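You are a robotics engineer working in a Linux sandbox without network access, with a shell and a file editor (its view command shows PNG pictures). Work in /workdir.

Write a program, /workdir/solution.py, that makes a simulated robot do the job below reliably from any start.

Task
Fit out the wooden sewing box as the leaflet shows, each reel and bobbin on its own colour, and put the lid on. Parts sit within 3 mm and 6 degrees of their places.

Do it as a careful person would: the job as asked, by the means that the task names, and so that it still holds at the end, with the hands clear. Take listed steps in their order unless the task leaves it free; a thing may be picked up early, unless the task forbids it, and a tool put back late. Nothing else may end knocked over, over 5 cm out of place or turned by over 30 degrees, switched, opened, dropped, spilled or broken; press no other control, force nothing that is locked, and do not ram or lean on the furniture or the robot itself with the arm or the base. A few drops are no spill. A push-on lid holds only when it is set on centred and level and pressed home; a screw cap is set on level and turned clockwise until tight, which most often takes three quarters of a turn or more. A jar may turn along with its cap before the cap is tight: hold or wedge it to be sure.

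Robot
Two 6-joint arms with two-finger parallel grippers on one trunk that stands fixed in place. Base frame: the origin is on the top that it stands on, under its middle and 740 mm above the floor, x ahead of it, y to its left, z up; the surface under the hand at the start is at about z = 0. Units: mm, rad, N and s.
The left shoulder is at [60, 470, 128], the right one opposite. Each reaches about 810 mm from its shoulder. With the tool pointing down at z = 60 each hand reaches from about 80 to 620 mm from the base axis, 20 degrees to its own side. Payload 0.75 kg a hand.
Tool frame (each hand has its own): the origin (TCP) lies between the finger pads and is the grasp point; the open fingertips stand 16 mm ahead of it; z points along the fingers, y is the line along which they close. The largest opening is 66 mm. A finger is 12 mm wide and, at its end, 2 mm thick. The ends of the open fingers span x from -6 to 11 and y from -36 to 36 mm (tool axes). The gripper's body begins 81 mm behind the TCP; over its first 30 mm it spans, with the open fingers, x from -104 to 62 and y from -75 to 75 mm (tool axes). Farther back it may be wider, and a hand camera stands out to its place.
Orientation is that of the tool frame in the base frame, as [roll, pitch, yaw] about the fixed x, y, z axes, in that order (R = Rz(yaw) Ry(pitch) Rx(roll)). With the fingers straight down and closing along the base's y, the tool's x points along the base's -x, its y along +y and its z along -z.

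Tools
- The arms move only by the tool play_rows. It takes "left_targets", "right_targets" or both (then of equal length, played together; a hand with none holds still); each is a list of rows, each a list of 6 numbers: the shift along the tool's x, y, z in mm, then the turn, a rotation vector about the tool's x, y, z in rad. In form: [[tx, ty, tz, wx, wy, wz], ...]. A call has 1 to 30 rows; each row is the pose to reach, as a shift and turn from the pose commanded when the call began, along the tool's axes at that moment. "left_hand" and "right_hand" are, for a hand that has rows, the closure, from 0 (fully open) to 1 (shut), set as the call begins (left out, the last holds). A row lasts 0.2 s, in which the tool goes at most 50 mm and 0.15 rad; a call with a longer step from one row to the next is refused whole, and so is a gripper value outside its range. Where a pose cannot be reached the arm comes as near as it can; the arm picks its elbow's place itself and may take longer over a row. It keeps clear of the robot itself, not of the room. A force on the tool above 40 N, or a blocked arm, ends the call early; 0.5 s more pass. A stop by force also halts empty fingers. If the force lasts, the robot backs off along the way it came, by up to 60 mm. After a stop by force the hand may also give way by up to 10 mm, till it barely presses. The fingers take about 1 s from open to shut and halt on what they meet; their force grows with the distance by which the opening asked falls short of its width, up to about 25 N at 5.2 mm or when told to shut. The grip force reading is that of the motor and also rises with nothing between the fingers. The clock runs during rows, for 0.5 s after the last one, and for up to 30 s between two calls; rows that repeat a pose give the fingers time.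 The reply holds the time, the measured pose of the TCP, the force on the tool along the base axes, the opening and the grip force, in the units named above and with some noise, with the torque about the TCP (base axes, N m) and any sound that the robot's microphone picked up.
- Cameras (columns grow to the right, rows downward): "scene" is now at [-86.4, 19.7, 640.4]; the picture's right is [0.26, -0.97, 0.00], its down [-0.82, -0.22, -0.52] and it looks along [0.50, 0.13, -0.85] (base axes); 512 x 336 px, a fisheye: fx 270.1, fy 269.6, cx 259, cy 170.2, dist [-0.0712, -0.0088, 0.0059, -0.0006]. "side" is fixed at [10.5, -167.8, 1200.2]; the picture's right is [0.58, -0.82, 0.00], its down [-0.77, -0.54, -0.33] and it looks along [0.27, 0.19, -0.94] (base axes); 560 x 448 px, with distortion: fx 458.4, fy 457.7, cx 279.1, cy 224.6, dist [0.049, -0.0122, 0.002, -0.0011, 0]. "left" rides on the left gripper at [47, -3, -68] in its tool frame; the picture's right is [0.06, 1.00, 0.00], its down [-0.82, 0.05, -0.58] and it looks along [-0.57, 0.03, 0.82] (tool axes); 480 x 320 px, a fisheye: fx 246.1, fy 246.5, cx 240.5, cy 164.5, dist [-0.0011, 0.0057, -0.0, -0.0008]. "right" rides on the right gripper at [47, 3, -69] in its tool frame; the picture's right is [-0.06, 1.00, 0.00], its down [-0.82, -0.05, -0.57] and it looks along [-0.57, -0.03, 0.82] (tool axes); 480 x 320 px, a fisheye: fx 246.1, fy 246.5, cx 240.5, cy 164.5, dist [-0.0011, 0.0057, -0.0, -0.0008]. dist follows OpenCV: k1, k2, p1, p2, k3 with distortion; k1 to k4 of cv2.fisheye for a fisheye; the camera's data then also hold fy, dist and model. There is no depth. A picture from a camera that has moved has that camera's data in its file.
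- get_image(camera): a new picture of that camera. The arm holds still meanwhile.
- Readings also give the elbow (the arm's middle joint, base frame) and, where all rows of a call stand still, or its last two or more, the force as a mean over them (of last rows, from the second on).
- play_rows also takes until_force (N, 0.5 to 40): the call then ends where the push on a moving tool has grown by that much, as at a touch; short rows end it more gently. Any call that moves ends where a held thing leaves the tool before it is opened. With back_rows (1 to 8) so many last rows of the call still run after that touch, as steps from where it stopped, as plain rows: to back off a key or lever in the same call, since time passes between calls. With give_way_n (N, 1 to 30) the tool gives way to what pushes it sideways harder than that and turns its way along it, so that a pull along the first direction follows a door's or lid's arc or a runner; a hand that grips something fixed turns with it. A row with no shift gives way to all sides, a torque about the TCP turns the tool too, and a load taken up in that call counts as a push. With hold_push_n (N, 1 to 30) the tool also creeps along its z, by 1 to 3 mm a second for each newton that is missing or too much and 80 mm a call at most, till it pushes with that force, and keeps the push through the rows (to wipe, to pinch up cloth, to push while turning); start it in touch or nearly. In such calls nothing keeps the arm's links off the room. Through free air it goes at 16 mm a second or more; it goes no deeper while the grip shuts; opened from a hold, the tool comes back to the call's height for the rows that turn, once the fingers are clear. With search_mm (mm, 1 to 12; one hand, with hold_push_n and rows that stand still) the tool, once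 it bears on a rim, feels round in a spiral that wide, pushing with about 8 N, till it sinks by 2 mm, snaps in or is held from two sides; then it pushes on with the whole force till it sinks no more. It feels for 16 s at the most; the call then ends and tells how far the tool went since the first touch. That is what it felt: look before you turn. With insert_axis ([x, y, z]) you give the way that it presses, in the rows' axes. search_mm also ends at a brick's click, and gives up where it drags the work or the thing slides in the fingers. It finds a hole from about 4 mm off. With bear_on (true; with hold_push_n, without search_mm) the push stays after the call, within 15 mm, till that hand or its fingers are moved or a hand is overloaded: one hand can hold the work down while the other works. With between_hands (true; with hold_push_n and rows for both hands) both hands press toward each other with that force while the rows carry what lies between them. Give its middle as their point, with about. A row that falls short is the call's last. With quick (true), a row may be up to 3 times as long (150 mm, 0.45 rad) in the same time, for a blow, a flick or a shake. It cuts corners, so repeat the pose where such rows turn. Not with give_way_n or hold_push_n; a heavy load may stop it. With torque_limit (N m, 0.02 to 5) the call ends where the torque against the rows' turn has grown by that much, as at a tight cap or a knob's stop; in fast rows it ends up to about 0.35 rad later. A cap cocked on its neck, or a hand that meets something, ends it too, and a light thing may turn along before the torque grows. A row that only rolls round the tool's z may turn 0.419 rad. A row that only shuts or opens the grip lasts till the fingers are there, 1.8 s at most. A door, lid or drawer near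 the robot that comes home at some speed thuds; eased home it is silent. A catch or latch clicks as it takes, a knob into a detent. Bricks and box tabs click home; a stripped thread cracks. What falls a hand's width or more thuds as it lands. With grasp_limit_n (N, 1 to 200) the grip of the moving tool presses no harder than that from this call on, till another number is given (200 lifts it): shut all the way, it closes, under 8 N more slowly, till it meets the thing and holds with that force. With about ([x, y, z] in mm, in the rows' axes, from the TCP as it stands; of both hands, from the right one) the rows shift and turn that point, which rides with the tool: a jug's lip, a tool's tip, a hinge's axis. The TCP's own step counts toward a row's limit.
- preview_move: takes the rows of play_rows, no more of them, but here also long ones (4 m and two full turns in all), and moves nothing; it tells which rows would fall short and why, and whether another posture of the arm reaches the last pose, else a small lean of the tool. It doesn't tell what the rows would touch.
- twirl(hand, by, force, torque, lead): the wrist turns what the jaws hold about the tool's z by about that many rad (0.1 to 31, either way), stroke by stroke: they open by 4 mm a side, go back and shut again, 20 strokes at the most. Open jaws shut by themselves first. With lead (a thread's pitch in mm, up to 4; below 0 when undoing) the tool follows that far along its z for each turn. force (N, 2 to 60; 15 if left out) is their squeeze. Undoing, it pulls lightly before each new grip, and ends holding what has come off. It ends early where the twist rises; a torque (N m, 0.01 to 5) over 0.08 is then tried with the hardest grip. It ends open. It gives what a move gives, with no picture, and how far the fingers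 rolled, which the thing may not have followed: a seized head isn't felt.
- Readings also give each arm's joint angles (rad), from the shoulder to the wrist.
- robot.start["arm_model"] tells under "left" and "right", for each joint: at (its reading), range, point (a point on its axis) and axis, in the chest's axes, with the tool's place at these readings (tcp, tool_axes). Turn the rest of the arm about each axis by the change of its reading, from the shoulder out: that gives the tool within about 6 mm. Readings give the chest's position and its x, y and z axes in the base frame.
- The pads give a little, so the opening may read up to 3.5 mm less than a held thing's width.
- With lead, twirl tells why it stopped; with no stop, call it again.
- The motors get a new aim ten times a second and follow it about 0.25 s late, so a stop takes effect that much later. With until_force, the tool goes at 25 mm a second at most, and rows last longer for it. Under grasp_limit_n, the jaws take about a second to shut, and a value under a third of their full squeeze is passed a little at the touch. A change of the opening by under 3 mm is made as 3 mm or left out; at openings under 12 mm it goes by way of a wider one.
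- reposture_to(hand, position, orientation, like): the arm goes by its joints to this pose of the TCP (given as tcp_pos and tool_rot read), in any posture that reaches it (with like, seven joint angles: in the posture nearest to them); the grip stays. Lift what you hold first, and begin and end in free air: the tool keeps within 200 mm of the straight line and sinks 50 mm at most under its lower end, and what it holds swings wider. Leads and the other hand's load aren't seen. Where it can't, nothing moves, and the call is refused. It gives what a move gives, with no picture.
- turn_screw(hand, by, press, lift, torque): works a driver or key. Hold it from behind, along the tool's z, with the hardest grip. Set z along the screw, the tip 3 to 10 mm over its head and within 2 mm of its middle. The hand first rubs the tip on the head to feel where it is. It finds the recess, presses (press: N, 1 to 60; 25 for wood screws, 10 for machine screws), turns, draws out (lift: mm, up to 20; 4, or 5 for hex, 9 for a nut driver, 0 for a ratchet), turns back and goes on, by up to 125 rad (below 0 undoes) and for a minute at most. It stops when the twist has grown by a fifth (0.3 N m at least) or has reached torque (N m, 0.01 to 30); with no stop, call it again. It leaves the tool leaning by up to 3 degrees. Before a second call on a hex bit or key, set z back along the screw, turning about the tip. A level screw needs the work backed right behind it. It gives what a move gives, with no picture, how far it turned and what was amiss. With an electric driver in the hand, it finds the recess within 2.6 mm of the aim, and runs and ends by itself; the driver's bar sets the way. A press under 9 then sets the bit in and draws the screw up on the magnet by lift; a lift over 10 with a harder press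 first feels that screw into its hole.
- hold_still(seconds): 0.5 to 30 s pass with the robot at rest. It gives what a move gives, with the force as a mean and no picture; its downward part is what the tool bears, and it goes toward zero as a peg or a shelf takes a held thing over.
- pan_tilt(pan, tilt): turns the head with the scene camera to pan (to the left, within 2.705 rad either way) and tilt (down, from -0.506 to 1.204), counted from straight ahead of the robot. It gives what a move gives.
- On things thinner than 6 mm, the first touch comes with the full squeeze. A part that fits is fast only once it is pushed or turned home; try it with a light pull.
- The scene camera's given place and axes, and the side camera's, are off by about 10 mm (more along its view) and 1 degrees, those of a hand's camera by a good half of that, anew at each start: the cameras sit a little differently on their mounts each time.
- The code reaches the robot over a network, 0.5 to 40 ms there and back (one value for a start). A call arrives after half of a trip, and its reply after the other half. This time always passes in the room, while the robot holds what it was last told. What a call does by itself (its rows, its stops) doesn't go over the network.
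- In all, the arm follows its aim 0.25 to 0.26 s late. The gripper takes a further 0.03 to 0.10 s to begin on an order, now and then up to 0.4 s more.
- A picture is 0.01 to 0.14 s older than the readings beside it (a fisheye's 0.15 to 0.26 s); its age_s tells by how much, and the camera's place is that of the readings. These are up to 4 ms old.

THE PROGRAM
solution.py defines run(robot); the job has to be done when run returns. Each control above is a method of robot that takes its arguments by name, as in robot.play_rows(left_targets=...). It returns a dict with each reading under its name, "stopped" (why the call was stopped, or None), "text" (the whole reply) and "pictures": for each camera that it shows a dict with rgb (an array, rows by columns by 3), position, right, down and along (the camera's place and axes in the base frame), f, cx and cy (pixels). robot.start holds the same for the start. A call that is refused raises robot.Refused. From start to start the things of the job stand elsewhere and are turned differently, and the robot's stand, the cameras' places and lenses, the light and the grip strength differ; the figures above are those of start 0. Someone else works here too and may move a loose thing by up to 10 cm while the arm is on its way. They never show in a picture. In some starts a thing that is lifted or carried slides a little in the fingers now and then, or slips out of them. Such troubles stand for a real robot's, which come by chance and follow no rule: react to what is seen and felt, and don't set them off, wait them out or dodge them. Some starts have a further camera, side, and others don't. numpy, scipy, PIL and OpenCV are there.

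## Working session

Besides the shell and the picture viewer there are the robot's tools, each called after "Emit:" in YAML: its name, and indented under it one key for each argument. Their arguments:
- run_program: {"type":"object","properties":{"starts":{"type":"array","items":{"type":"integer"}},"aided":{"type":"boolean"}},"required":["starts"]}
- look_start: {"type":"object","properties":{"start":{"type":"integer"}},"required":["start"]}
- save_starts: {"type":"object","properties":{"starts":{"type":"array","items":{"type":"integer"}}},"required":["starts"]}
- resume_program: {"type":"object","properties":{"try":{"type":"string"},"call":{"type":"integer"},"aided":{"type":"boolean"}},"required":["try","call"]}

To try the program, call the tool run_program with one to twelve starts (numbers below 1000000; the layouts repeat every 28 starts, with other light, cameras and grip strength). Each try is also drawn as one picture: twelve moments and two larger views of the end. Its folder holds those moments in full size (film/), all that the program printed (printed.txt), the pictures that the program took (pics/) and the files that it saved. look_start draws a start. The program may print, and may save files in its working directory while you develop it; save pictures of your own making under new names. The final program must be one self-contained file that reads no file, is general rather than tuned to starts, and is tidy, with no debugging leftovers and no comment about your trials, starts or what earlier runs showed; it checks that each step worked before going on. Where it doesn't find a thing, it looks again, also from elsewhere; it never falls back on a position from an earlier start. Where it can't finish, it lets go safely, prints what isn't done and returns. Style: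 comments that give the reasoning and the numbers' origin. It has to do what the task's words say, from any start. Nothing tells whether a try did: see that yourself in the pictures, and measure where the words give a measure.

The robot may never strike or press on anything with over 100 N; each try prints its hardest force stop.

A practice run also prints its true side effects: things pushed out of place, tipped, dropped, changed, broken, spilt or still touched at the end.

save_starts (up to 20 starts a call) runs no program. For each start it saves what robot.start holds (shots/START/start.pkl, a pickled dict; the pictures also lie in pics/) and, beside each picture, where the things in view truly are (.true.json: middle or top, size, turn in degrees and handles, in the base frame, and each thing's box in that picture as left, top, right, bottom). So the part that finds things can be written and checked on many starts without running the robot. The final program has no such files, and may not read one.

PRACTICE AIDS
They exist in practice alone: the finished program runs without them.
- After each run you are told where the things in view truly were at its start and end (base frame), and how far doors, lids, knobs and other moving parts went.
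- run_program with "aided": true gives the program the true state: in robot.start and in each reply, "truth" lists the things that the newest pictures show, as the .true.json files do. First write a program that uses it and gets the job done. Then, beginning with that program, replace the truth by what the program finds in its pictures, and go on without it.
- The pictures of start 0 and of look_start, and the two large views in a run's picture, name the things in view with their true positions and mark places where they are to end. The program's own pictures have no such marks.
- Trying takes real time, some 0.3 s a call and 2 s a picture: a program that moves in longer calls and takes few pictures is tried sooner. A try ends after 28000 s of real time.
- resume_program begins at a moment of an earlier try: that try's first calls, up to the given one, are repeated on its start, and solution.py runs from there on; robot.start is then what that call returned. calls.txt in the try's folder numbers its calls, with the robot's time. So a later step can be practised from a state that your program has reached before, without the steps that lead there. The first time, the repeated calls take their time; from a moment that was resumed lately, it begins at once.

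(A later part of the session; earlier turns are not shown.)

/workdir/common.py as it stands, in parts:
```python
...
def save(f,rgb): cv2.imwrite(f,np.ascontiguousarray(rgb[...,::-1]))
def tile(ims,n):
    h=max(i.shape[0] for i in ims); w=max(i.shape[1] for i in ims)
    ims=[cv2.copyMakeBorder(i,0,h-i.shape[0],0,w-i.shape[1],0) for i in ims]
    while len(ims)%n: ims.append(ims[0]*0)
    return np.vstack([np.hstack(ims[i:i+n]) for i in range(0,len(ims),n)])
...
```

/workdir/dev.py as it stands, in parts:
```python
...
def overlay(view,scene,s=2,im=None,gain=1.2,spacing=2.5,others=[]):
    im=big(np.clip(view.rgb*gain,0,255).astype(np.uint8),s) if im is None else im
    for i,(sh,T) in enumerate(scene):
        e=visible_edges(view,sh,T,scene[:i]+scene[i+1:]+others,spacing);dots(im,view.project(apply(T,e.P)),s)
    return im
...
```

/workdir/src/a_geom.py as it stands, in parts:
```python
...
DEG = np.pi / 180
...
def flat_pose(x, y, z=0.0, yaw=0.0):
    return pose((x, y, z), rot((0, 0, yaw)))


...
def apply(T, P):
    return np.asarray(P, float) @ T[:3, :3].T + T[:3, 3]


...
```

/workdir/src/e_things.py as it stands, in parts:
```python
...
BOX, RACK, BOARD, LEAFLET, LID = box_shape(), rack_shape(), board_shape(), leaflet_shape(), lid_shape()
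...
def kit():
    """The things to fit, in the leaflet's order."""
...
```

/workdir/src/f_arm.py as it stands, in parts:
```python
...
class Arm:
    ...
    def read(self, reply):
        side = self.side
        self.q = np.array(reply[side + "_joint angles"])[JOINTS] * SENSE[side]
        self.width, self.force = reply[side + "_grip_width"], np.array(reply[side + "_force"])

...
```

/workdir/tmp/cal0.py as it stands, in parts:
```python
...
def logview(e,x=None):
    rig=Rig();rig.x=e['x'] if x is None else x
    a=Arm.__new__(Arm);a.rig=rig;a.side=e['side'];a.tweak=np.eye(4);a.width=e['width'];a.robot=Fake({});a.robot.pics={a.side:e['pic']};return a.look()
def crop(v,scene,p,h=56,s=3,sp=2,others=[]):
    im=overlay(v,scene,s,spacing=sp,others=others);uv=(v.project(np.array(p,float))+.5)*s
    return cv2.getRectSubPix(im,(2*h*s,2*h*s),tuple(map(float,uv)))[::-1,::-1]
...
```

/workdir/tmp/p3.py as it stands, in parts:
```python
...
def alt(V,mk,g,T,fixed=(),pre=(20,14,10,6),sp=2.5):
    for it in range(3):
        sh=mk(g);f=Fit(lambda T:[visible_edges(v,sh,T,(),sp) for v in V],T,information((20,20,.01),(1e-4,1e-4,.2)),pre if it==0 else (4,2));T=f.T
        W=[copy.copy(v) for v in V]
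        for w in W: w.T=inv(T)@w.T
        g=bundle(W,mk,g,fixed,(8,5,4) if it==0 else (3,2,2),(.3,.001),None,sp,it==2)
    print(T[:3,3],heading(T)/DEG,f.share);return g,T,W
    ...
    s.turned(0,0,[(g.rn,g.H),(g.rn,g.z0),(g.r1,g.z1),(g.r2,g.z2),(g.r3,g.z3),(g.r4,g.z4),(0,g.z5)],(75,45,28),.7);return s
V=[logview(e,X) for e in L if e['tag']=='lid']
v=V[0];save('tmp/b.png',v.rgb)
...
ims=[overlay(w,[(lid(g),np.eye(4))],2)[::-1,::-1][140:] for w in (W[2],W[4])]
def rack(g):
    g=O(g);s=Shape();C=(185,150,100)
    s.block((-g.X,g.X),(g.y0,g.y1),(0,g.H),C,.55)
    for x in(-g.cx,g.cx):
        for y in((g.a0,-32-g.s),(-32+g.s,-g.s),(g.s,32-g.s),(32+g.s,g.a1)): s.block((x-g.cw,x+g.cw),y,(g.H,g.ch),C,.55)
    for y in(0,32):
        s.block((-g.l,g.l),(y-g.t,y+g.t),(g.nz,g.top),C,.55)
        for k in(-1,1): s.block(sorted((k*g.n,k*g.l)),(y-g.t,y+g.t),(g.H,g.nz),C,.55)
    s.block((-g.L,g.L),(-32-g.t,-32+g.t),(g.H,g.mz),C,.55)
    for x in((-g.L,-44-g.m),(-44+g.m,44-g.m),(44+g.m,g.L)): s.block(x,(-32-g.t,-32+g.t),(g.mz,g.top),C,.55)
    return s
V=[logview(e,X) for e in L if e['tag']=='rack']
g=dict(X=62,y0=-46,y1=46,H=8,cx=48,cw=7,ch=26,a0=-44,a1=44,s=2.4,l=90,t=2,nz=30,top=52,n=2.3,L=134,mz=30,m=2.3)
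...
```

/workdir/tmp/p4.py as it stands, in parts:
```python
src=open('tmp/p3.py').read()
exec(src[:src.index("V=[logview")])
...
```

```bash
cd /workdir; sed 's/np.float64//' runs/016_start0/printed.txt | cut -c1-170 | head -95
```

```text
blue reel cost 0.4 (0, 0)
   A 177 0.91 [ 3.9 -0.7 -0. ]
   B 209 0.9 [-0.   0.7 -0.1] off [ 0.5 -0.1  4.1]
   off [-0.3  0.1 -1.7] width 26.7
   lifted 248 0.81 [ 0.7  0.8 -0.2] [-0.   0.4  0. ] width 26.7
   box (660, (0.88), 9) part 247 0.74 slip [ 0.5 -0.1 -0.2] [-0.2  0.4 -0. ] rel [-0.9 -1.1 70.5] lean 0.5 F [-5.3  7.4 -2.3]
   box (545, (0.88), 6) part 235 0.74 slip [-0.  -0.1  0.1] [ 0.1 -0.1  0. ] rel [ 0.  -1.1 38.8] lean 0.3 F [ 0.7 -1.2  2.9]
   box (549, (0.88), 3) part 235 0.74 slip [ 0.  0. -0.] [-0.1  0.   0. ] rel [ 0.9 -1.2 38.4] lean 0.3 F [ 1.7 -1.6  2.8]
   expected miss [-0.2 -0.3]
   poke
   box (490, (0.88), 2) part 229 0.78 slip [ 0.  -0.  -0.1] [ 0.  -0.1  0. ] rel [-0.   0.6 28.1] lean 0.9 F [ 0.3 -0.5  1.8]
   box (445, (0.82), 1) part 235 0.74 slip [-0.1  0.1  0.1] [-0.1 -0.1  0. ] rel [-0.2  0.7  3.7] lean 0.2 F [ 2.2 -0.5  2. ]
   left 171 0.82 [-0.2  0.4 -0.3]
yellow reel cost 0.7 (1.5, 0)
   A 189 0.85 [ 4.8 -2.3 -1.6]
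   B 259 0.75 [-0.4  0.2  0.6] off [1.7 1.2 3.3]
   off [ 0.6 -0.3 -0. ] width 27.3
   lifted 261 0.69 [ 0.4 -1.   0.1] [ 0.1 -0.1 -0. ] width 27.3
   box (1114, (0.85), 1) part 264 0.62 slip [ 0.   0.1 -0.1] [-0.  -0.1 -0. ] rel [ 1.3 -2.6 71.4] lean 0.3 F [ 3.2 -5.4 -2. ]
   box (878, (0.86), 4) part 257 0.63 slip [ 0.2 -0.3 -0.2] [ 0.4  0.1 -0. ] rel [ 2.1 -1.5 38. ] lean 0.2 F [-0.2 -0.7  2.4]
   box (877, (0.86), 1) part 259 0.65 slip [ 0.1  0.1 -0. ] [-0.   0.1  0. ] rel [ 2.1 -1.2 37.7] lean 0.2 F [-0.1 -1.   3.3]
   expected miss [-0.3  0.6]
   poke
   box (838, (0.85), 1) part 255 0.66 slip [ 0.1  0.2 -0.2] [-0.4  0.1  0. ] rel [ 0.3  1.1 27. ] lean 1.6 F [-0.1  0.7  0.7]
   box (711, (0.81), 1) part 265 0.62 slip [ 1.  -0.4 -0.6] [ 0.5  0.8 -0.1] rel [1.3 1.  5.4] lean 1.1 F [-1.6  0.   4.4]
   left 179 0.51 [0.1 0.2 0.1]
green reel cost 0.3 (0, 2.5)
   A 197 0.87 [ 5.6 -0.5  0.2]
   B 243 0.83 [-0.2  0.3 -0.4] off [0.4 0.3 5.4]
   off [0.1 0.4 0.5] width 27.3
   lifted 258 0.84 [-0.8  0.1  0.1] [ 0.  -0.3 -0. ] width 27.3
   box (767, (0.85), 1) part 243 0.77 slip [ 0.2 -0.2 -0.3] [ 0.3  0.1 -0. ] rel [ 2.4 -0.6 72.7] lean 0.2 F [-5.5  6.8 -3.5]
   box (704, (0.84), 0) part 252 0.77 slip [0.1 0.1 0.1] [-0.1  0.2 -0. ] rel [ 0.2  1.2 41.7] lean 0.2 F [ 1.6 -0.7  2.9]
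   box (697, (0.84), 2) part 247 0.77 slip [0. 0. 0.] [-0. -0. -0.] rel [ 1.3  0.8 41.3] lean 0.2 F [-2.9  3.   1.1]
   expected miss [-0.3  0.3]
   poke
   box (634, (0.82), 1) part 242 0.79 slip [-0.  0. -0.] [-0. -0. -0.] rel [-0.3  0.7 28.1] lean 1.2 F [-2.5  1.3  1.6]
   box (538, (0.81), 1) part 243 0.72 slip [-0.   0.1  0. ] [-0.1  0.   0. ] rel [ 0.4 -0.   4.4] lean 0.2 F [ 1.1 -2.5  3.5]
   left 166 0.81 [ 0.2 -0.2  0.4]
yellow bobbin cost 1.1 (0, 0)
   A 108 0.82 [ 4.5 -2.  -2.9]
   B 86 0.8 [0.7 0.6 0.1] off [ 0.3 -0.3  3.2]
   off [ 0.8 -0.6  0.2] width 19.4
   lifted 71 0.77 [ 0.3  0.8 -0.6] [-0. -1. -0.] width 19.4
   box (947, (0.78), 2) part 57 0.75 slip [0.1 0.  0.3] [-0.2  1.9 -0. ] rel [-0.3 -1.3 43.7] lean 1.9 F [ 1.8 -1.   3.9]
   box (838, (0.73), 3) part 52 0.79 slip [-0.   0.  -0.2] [-0.1 -1.9 -0. ] rel [ 0.3 -0.9 19.8] lean 1.8 F [ 0.1 -1.1  2.6]
   box (839, (0.73), 1) part 53 0.81 slip [-0.3  0.1  0.4] [-0.3 -0.1 -0. ] rel [ 1.5 -2.1 18.8] lean 2.2 F [-1.5  3.8 -0.1]
   expected miss [ 0.1 -0.6]
   poke
   box (788, (0.72), 1) part 48 0.85 slip [ 0.6 -0.1 -1. ] [-0.6  0.5 -0. ] rel [ 0.6 -1.1 11.9] lean 1.1 F [-2.   3.4  4.2]
   box (803, (0.73), 2) part 48 0.88 slip [ 0.2  0.  -0.1] [-0.2  1.  -0. ] rel [ 0.4  1.7 17.5] lean 1.3 F [ 0.6  0.3 -4.4]
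   box (841, (0.72), 1) part 51 0.75 slip [-1.1  0.1  1.6] [ 0.4 -1.   0. ] rel [ 0.7 -2.8 18.9] lean 0.1 F [-0.5  0.7 -3.2]
   expected miss [-0.1 -0.1]
   poke
   box (752, (0.72), 1) part 49 0.8 slip [ 0.9 -0.1 -1.4] [-0.2 -0.  -0. ] rel [ 0.3 -1.4 12. ] lean 0.9 F [-2.8  6.5  2.9]
   box (803, (0.74), 2) part 48 0.85 slip [ 0.4 -0.  -0.5] [-0.1  0.9 -0. ] rel [-0.5  1.2 17.3] lean 1.2 F [ 4.  -7.3 -1.1]
   box (838, (0.73), 2) part 53 0.79 slip [-0.9  0.1  1.2] [ 0.3 -0.9  0. ] rel [ 0.5 -2.2 18.9] lean 0.4 F [-0.2  0.9 -4.5]
   expected miss [-0.6  0.5]
   box (844, (0.73), 0) part 54 0.72 slip [-0.3  0.1  0.3] [-0.1 -0.5  0. ] rel [ 1.6 -1.8 19.8] lean 0.7 F [ 5.2 -6.9 -0.6]
   expected miss [0.5 0.8]
   poke
   box (732, (0.74), 2) part 47 0.85 slip [ 0.4 -0.  -0.8] [-0.2  0.  -0. ] rel [-0.3 -0.5 10.4] lean 0.7 F [ 1.6 -0.6  2.7]
   box (656, (0.71), 0) part 49 0.8 slip [ 1.1 -0.1 -1. ] [ 0.1  1.7 -0. ] rel [0.4 0.2 4.1] lean 1.8 F [0.  0.6 3.3]
   left 47 0.51 [ 0.2  0.1 -1.1]
green bobbin cost 1.0 (1.5, 0)
   A 105 0.93 [ 2.9 -0.7 -2.1]
   B 87 0.89 [ 0.6  0.7 -0.1] off [ 0.1 -1.6  4.8]
   off [-0.   0.1  0.6] width 19.4
   lifted 68 0.54 [0.1 0.6 0.5] [ 0.2 -0.1  0. ] width 19.4
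   box (1044, (0.86), 3) part 58 0.62 slip [-0.1  0.  -0.1] [-0.3 -1.  -0. ] rel [-0.4 -1.  44.9] lean 1.3 F [ 0.8 -1.4  5.1]
   box (884, (0.83), 3) part 54 0.65 slip [-0.2 -0.   0.3] [-0.1  0.   0. ] rel [ 1.  -0.7 19.4] lean 0.0 F [ 0.8 -1.7  3.1]
   box (884, (0.85), 2) part 56 0.62 slip [ 0.2  0.  -0.7] [-0.7 -2.5 -0. ] rel [ 2.8 -0.8 18.4] lean 2.5 F [ 1.  -1.9  2.6]
   expected miss [0.9 0.5]
   box (860, (0.83), 3) part 53 0.51 slip [-0.2 -0.   0.1] [-0.2 -0.9 -0. ] rel [ 2.  -0.9 17.8] lean 3.3 F [0.2 0.8 1.7]
   expected miss [-0. -0.]
   poke
   box (757, (0.8), 3) part 48 0.71 slip [-0.2  0.1  0.7] [ 0.  3. -0.] rel [0.7 0.2 7. ] lean 1.7 F [ 1.2 -0.3  2.2]
   box (754, (0.8), 1) part 47 0.77 slip [ 0.2 -0.1 -0.2] [1.1 0.5 0. ] rel [ 0.9 -0.7  2.7] lean 1.1 F [ 2.5 -7.6 -1.2]
   left 50 0.6 [-0.  -0.3 -0.9]
needle case cost 0.1 (0, 0)
   A 66 0.73 [ 0.1  0.4 -2.2]
   B 124 0.7 [-0.4  0.6  1.4] off [ 0.4 -0.8  0.4]
   off [ 0.5 -0.2 -0.2] width 16.5
   lifted 107 0.84 [0.8 0.9 0.1] [ 0.3  0.5 -0. ] width 16.5
   box (937, (0.84), 6) part 101 0.68 slip [-0.7  0.4 -0.4] [-0.8 -1.7 -0. ] rel [ 3.7  0.9 71.1] lean 1.8 F [-4.9 10.3 -2.1]
   box (723, (0.8), 3) part 98 0.38 slip [-1.2 -0.1 -3. ] [-0.2 -3.9 -0. ] rel [-1.  -2.2 28.6] lean 4.0 F [ 0.1 -0.6  2.2]
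   box (722, (0.78), 4) part 100 0.46 slip [-0.5  0.3 -1. ] [-0.3 -1.5 -0. ] rel [ 1.7 -2.7 29.7] lean 5.8 F [-4.2  8.1 -1.3]
   expected miss [ 0.  -0.6]
   poke
   box (676, (0.79), 3) part 79 0.44 slip [-2.   0.1 -0.5] [-0.3 -2.8 -0. ] rel [ 2.1 -2.4 16.1] lean 7.0 F [-3.8  5.1  0.2]
   box (630, (0.75), 2) part 68 0.43 slip [-0.6 -0.7  1.2] [1.3 0.  0.2] rel [ 0.2 -1.3  3.7] lean 1.5 F [-3.4  7.1  1.2]
   left 25 0.84 [-0.7  0.2 -0.9]
thimble cost 1.3 (0, 0)
   A 79 0.41 [ 4.7 -2.4  1.3]
   B 76 0.22 [-3.4 -0.7  6. ] off [ 3.8 -0.2 -3.8]
```

View /workdir/runs/016_start0/film.png

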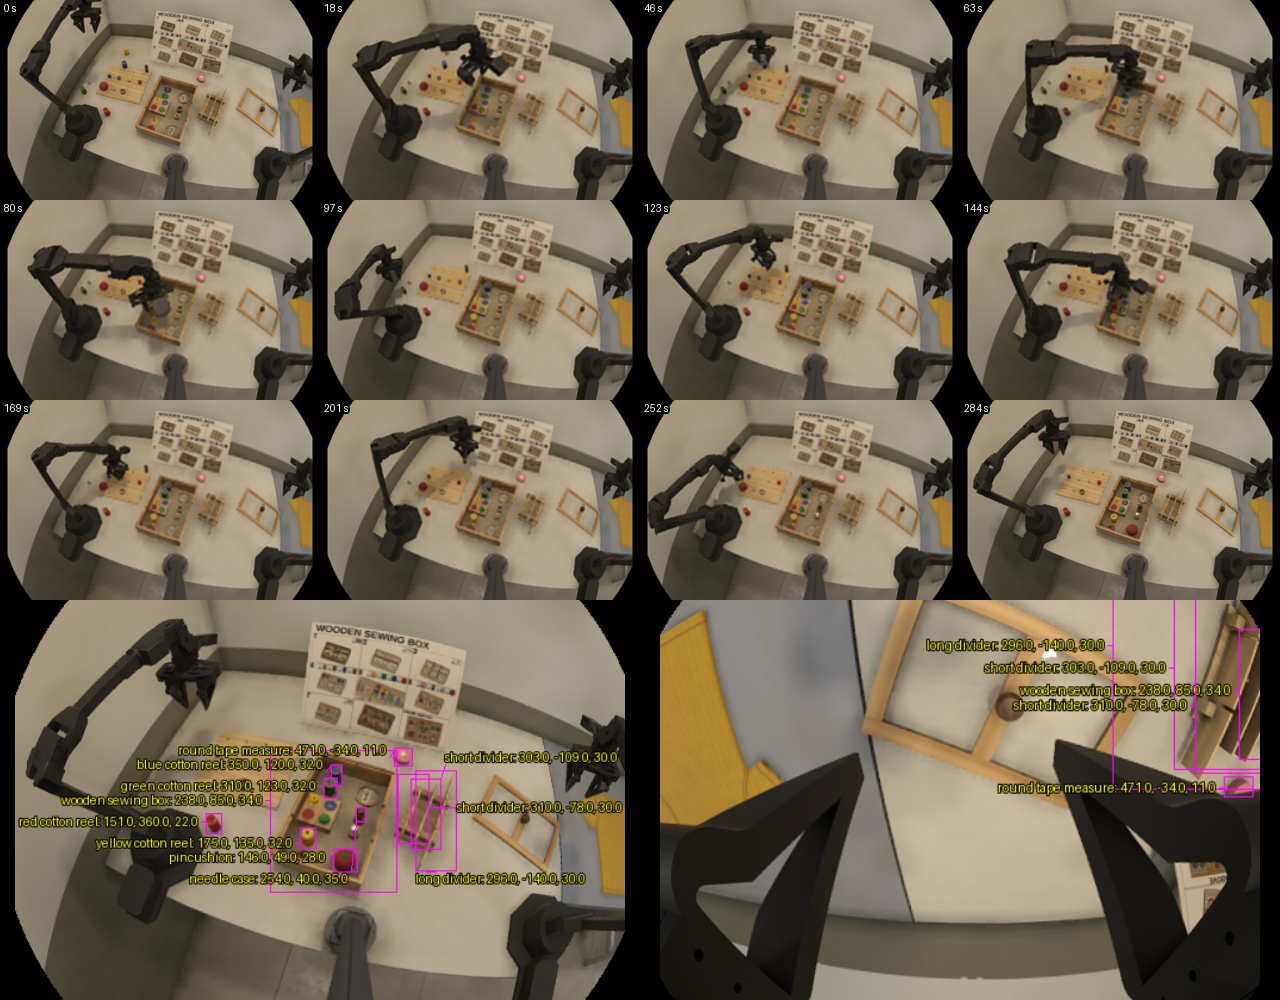

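```bash
cd /workdir; cat > tmp/h1.py <<'E'
exec(open('tmp/cal0.py').read())
L=pickle.load(open('runs/016_start0/log.pkl','rb'))['log'];by={t.name:t for t in kit()}
ims=[]
for n in ('yellow reel','yellow bobbin','needle case','thimble','pincushion'):
    E=[e for e in L if e.get('thing')==n]
    for e in (E[0],E[2]):
        v=logview(e);v.T=e['T'];sh=by[n].shape
        c=apply(e['thingT'],(0,0,sh.height/2))
        for sc in ([],[(sh,e['thingT'])]):
            ims.append(cv2.resize(crop(v,sc,c,80 if n=='pincushion' else 60,3,1.2,[(BOX,e['box'])]),(300,300),interpolation=cv2.INTER_AREA))
save('tmp/a.png',tile([ims[i*4+j] for j in range(4) for i in range(5)],5))
E
./py tmp/h1.py
```

```text
(no output)
```

View /workdir/tmp/a.png

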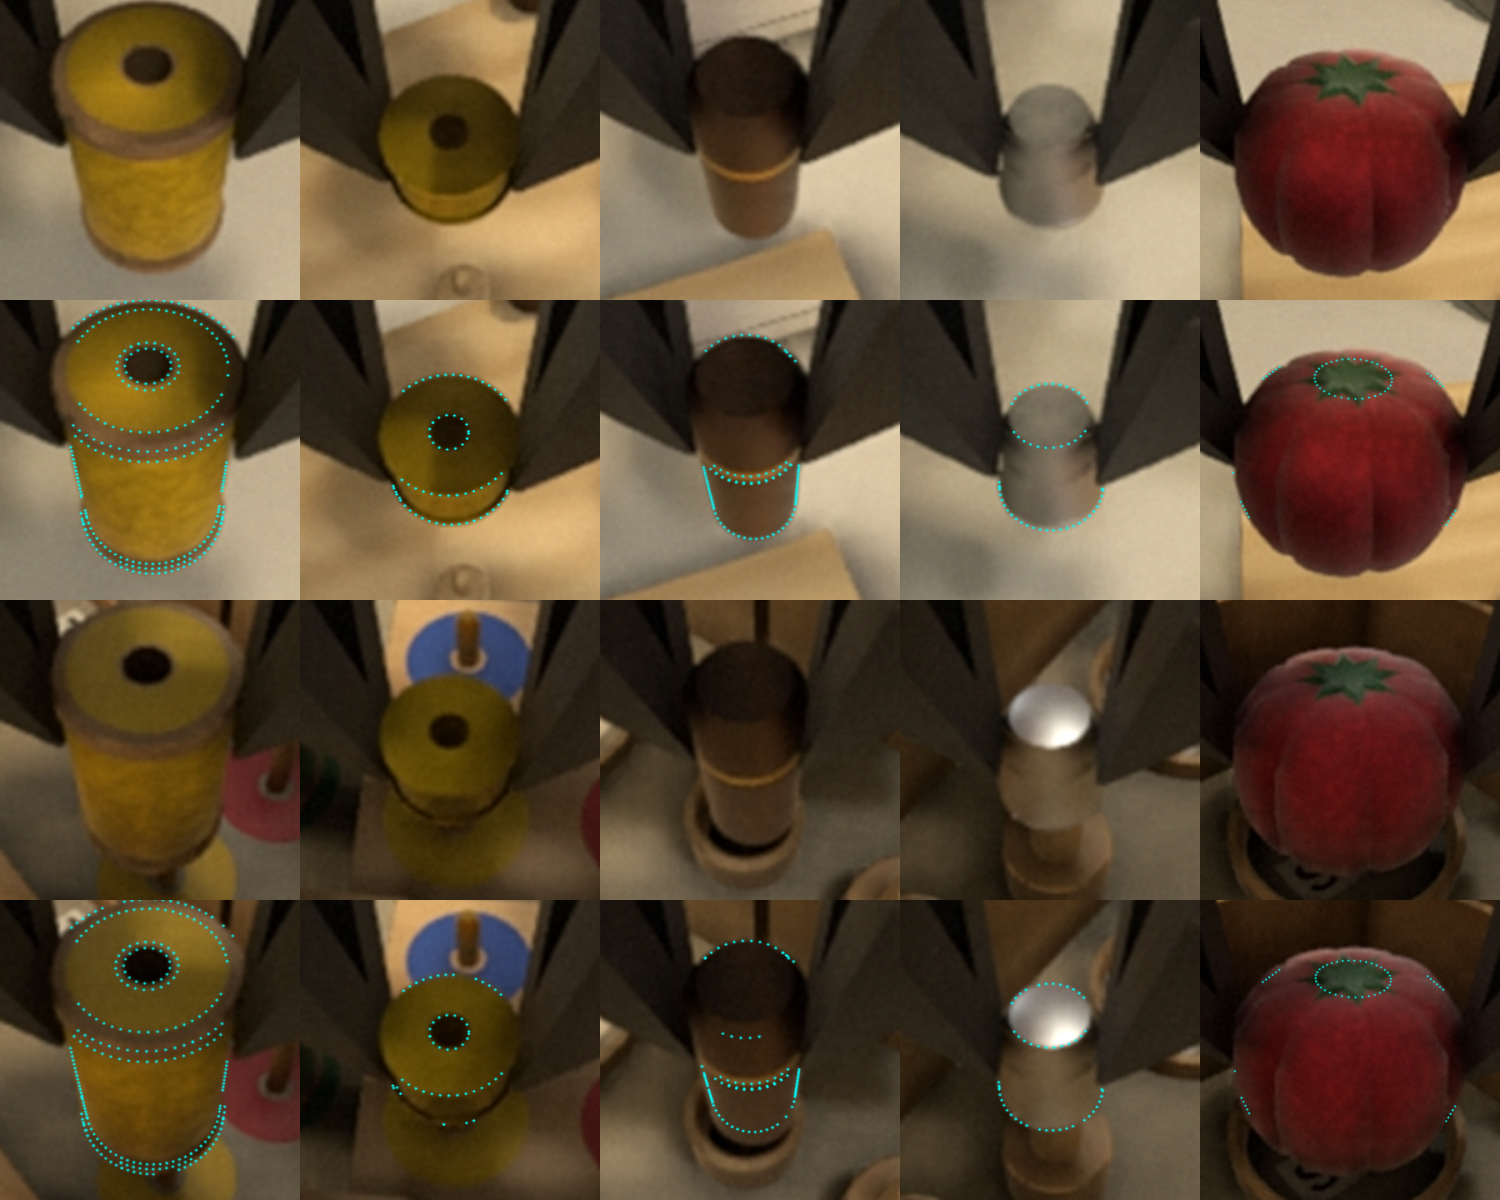

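```bash
cd /workdir; cat > tmp/h2.py <<'E'
exec(open('tmp/cal0.py').read())
L=pickle.load(open('runs/016_start0/log.pkl','rb'))['log'];by={t.name:t for t in kit()}
E=[e for e in L if e['tag']=='thimble'];ims=[]
for e in E[:2]:
    v=logview(e);ims.append(v.rgb[::-1,::-1]);
v=logview(E[-1]);ims.append(v.rgb[::-1,::-1])
E=[e for e in L if e['tag']=='pincushion']
for e in (E[-3],E[-2],E[-1]): ims.append(logview(e).rgb[::-1,::-1])
save('tmp/a.png',np.clip(tile(ims,3)*1.3,0,255).astype(np.uint8))
E
./py tmp/h2.py
```

```text
(no output)
```

View /workdir/tmp/a.png

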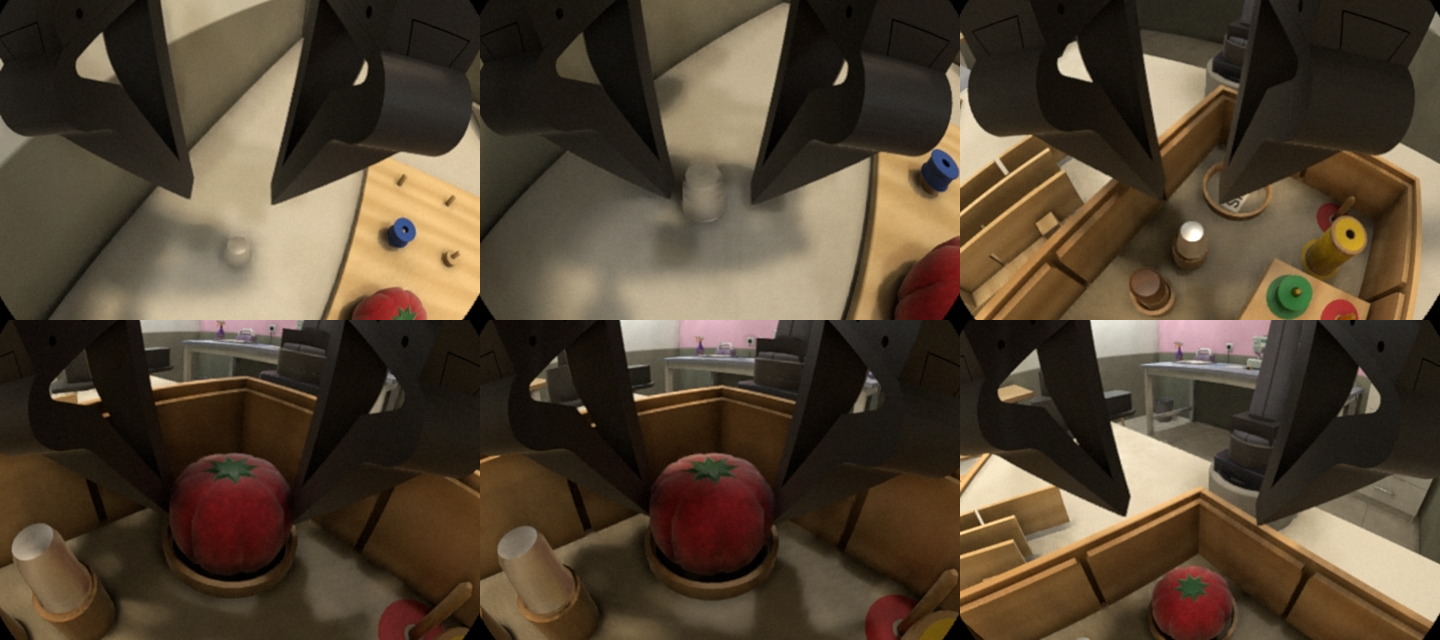

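```bash
cd /workdir; cat > tmp/p7.py <<'E'
src=open('tmp/p3.py').read()
exec(src[:src.index("V=[logview")]);X=X.copy();X[29]+=2.3
exec(src[src.index("def rack(g)"):src.index("V=[logview(e,X) for e in L if e['tag']=='rack']")])
V=[logview(e,X) for e in L if e['tag']=='lid']
g=dict(X=133,Y=89,x=113,y=69,H=8.5,b=11,rn=7,z0=15,r1=11.4,z1=19,r2=14,z2=27,r3=12.2,z3=34,r4=10.9,z4=36,z5=38)
g,T,W=alt(V,lid,g,flat_pose(357,-400,0,64.7*DEG),('z1','z2','z3'),(6,4))
V=[logview(e,X) for e in L if e['tag']=='rack']
g=dict(X=78,y0=-48,y1=48,H=8,cx=55,cw=8,ch=28,a0=-48,a1=48,s=2.4,l=90,t=2,nz=30,top=52,n=2.3,L=134,mz=30,m=2.3)
g,T,W=alt(V,rack,g,flat_pose(303,-109,0,-13*DEG),('s',),(8,6,4))
ims=[overlay(w,[(rack(g),np.eye(4))],2)[::-1,::-1][200:] for w in (W[0],W[4])]
L=pickle.load(open('runs/016_start0/log.pkl','rb'))['log']
for e in [e for e in L if e['tag']=='thimble'][1:3]:
    v=logview(e);im=np.clip(v.rgb*1.8,0,255).astype(np.uint8);im[~v.free,2]=200;ims.append(big(im[::-1,::-1],2)[:440])
save('tmp/a.png',cv2.resize(tile(ims,2),None,fx=.75,fy=.75,interpolation=cv2.INTER_AREA))
E
./py tmp/p7.py
```

```text
{'X': 134.07, 'Y': 89.75, 'x': 114.06, 'y': 69.83, 'H': 7.06, 'b': 11.03, 'rn': 7.04, 'z0': 13.19, 'r1': 12.45, 'z1': 19.0, 'r2': 14.15, 'z2': 27.0, 'r3': 11.45, 'z3': 34.0, 'r4': 11.04, 'z4': 34.31, 'z5': 38.0} median 0.14 0.99
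[ 358.77 -400.34    0.04] 64.89855286422018 0.891426282051282
{'X': 74.58, 'y0': -48.09, 'y1': 47.8, 'H': 8.31, 'cx': 55.02, 'cw': 7.89, 'ch': 26.65, 'a0': -48.01, 'a1': 47.99, 's': 2.4, 'l': 89.69, 't': 1.99, 'nz': 30.52, 'top': 51.75, 'n': 2.5, 'L': 133.65, 'mz': 29.58, 'm': 2.28} median 0.15 0.94
[ 302.55 -111.77    0.01] -13.746624394348354 0.7561422808947561
```

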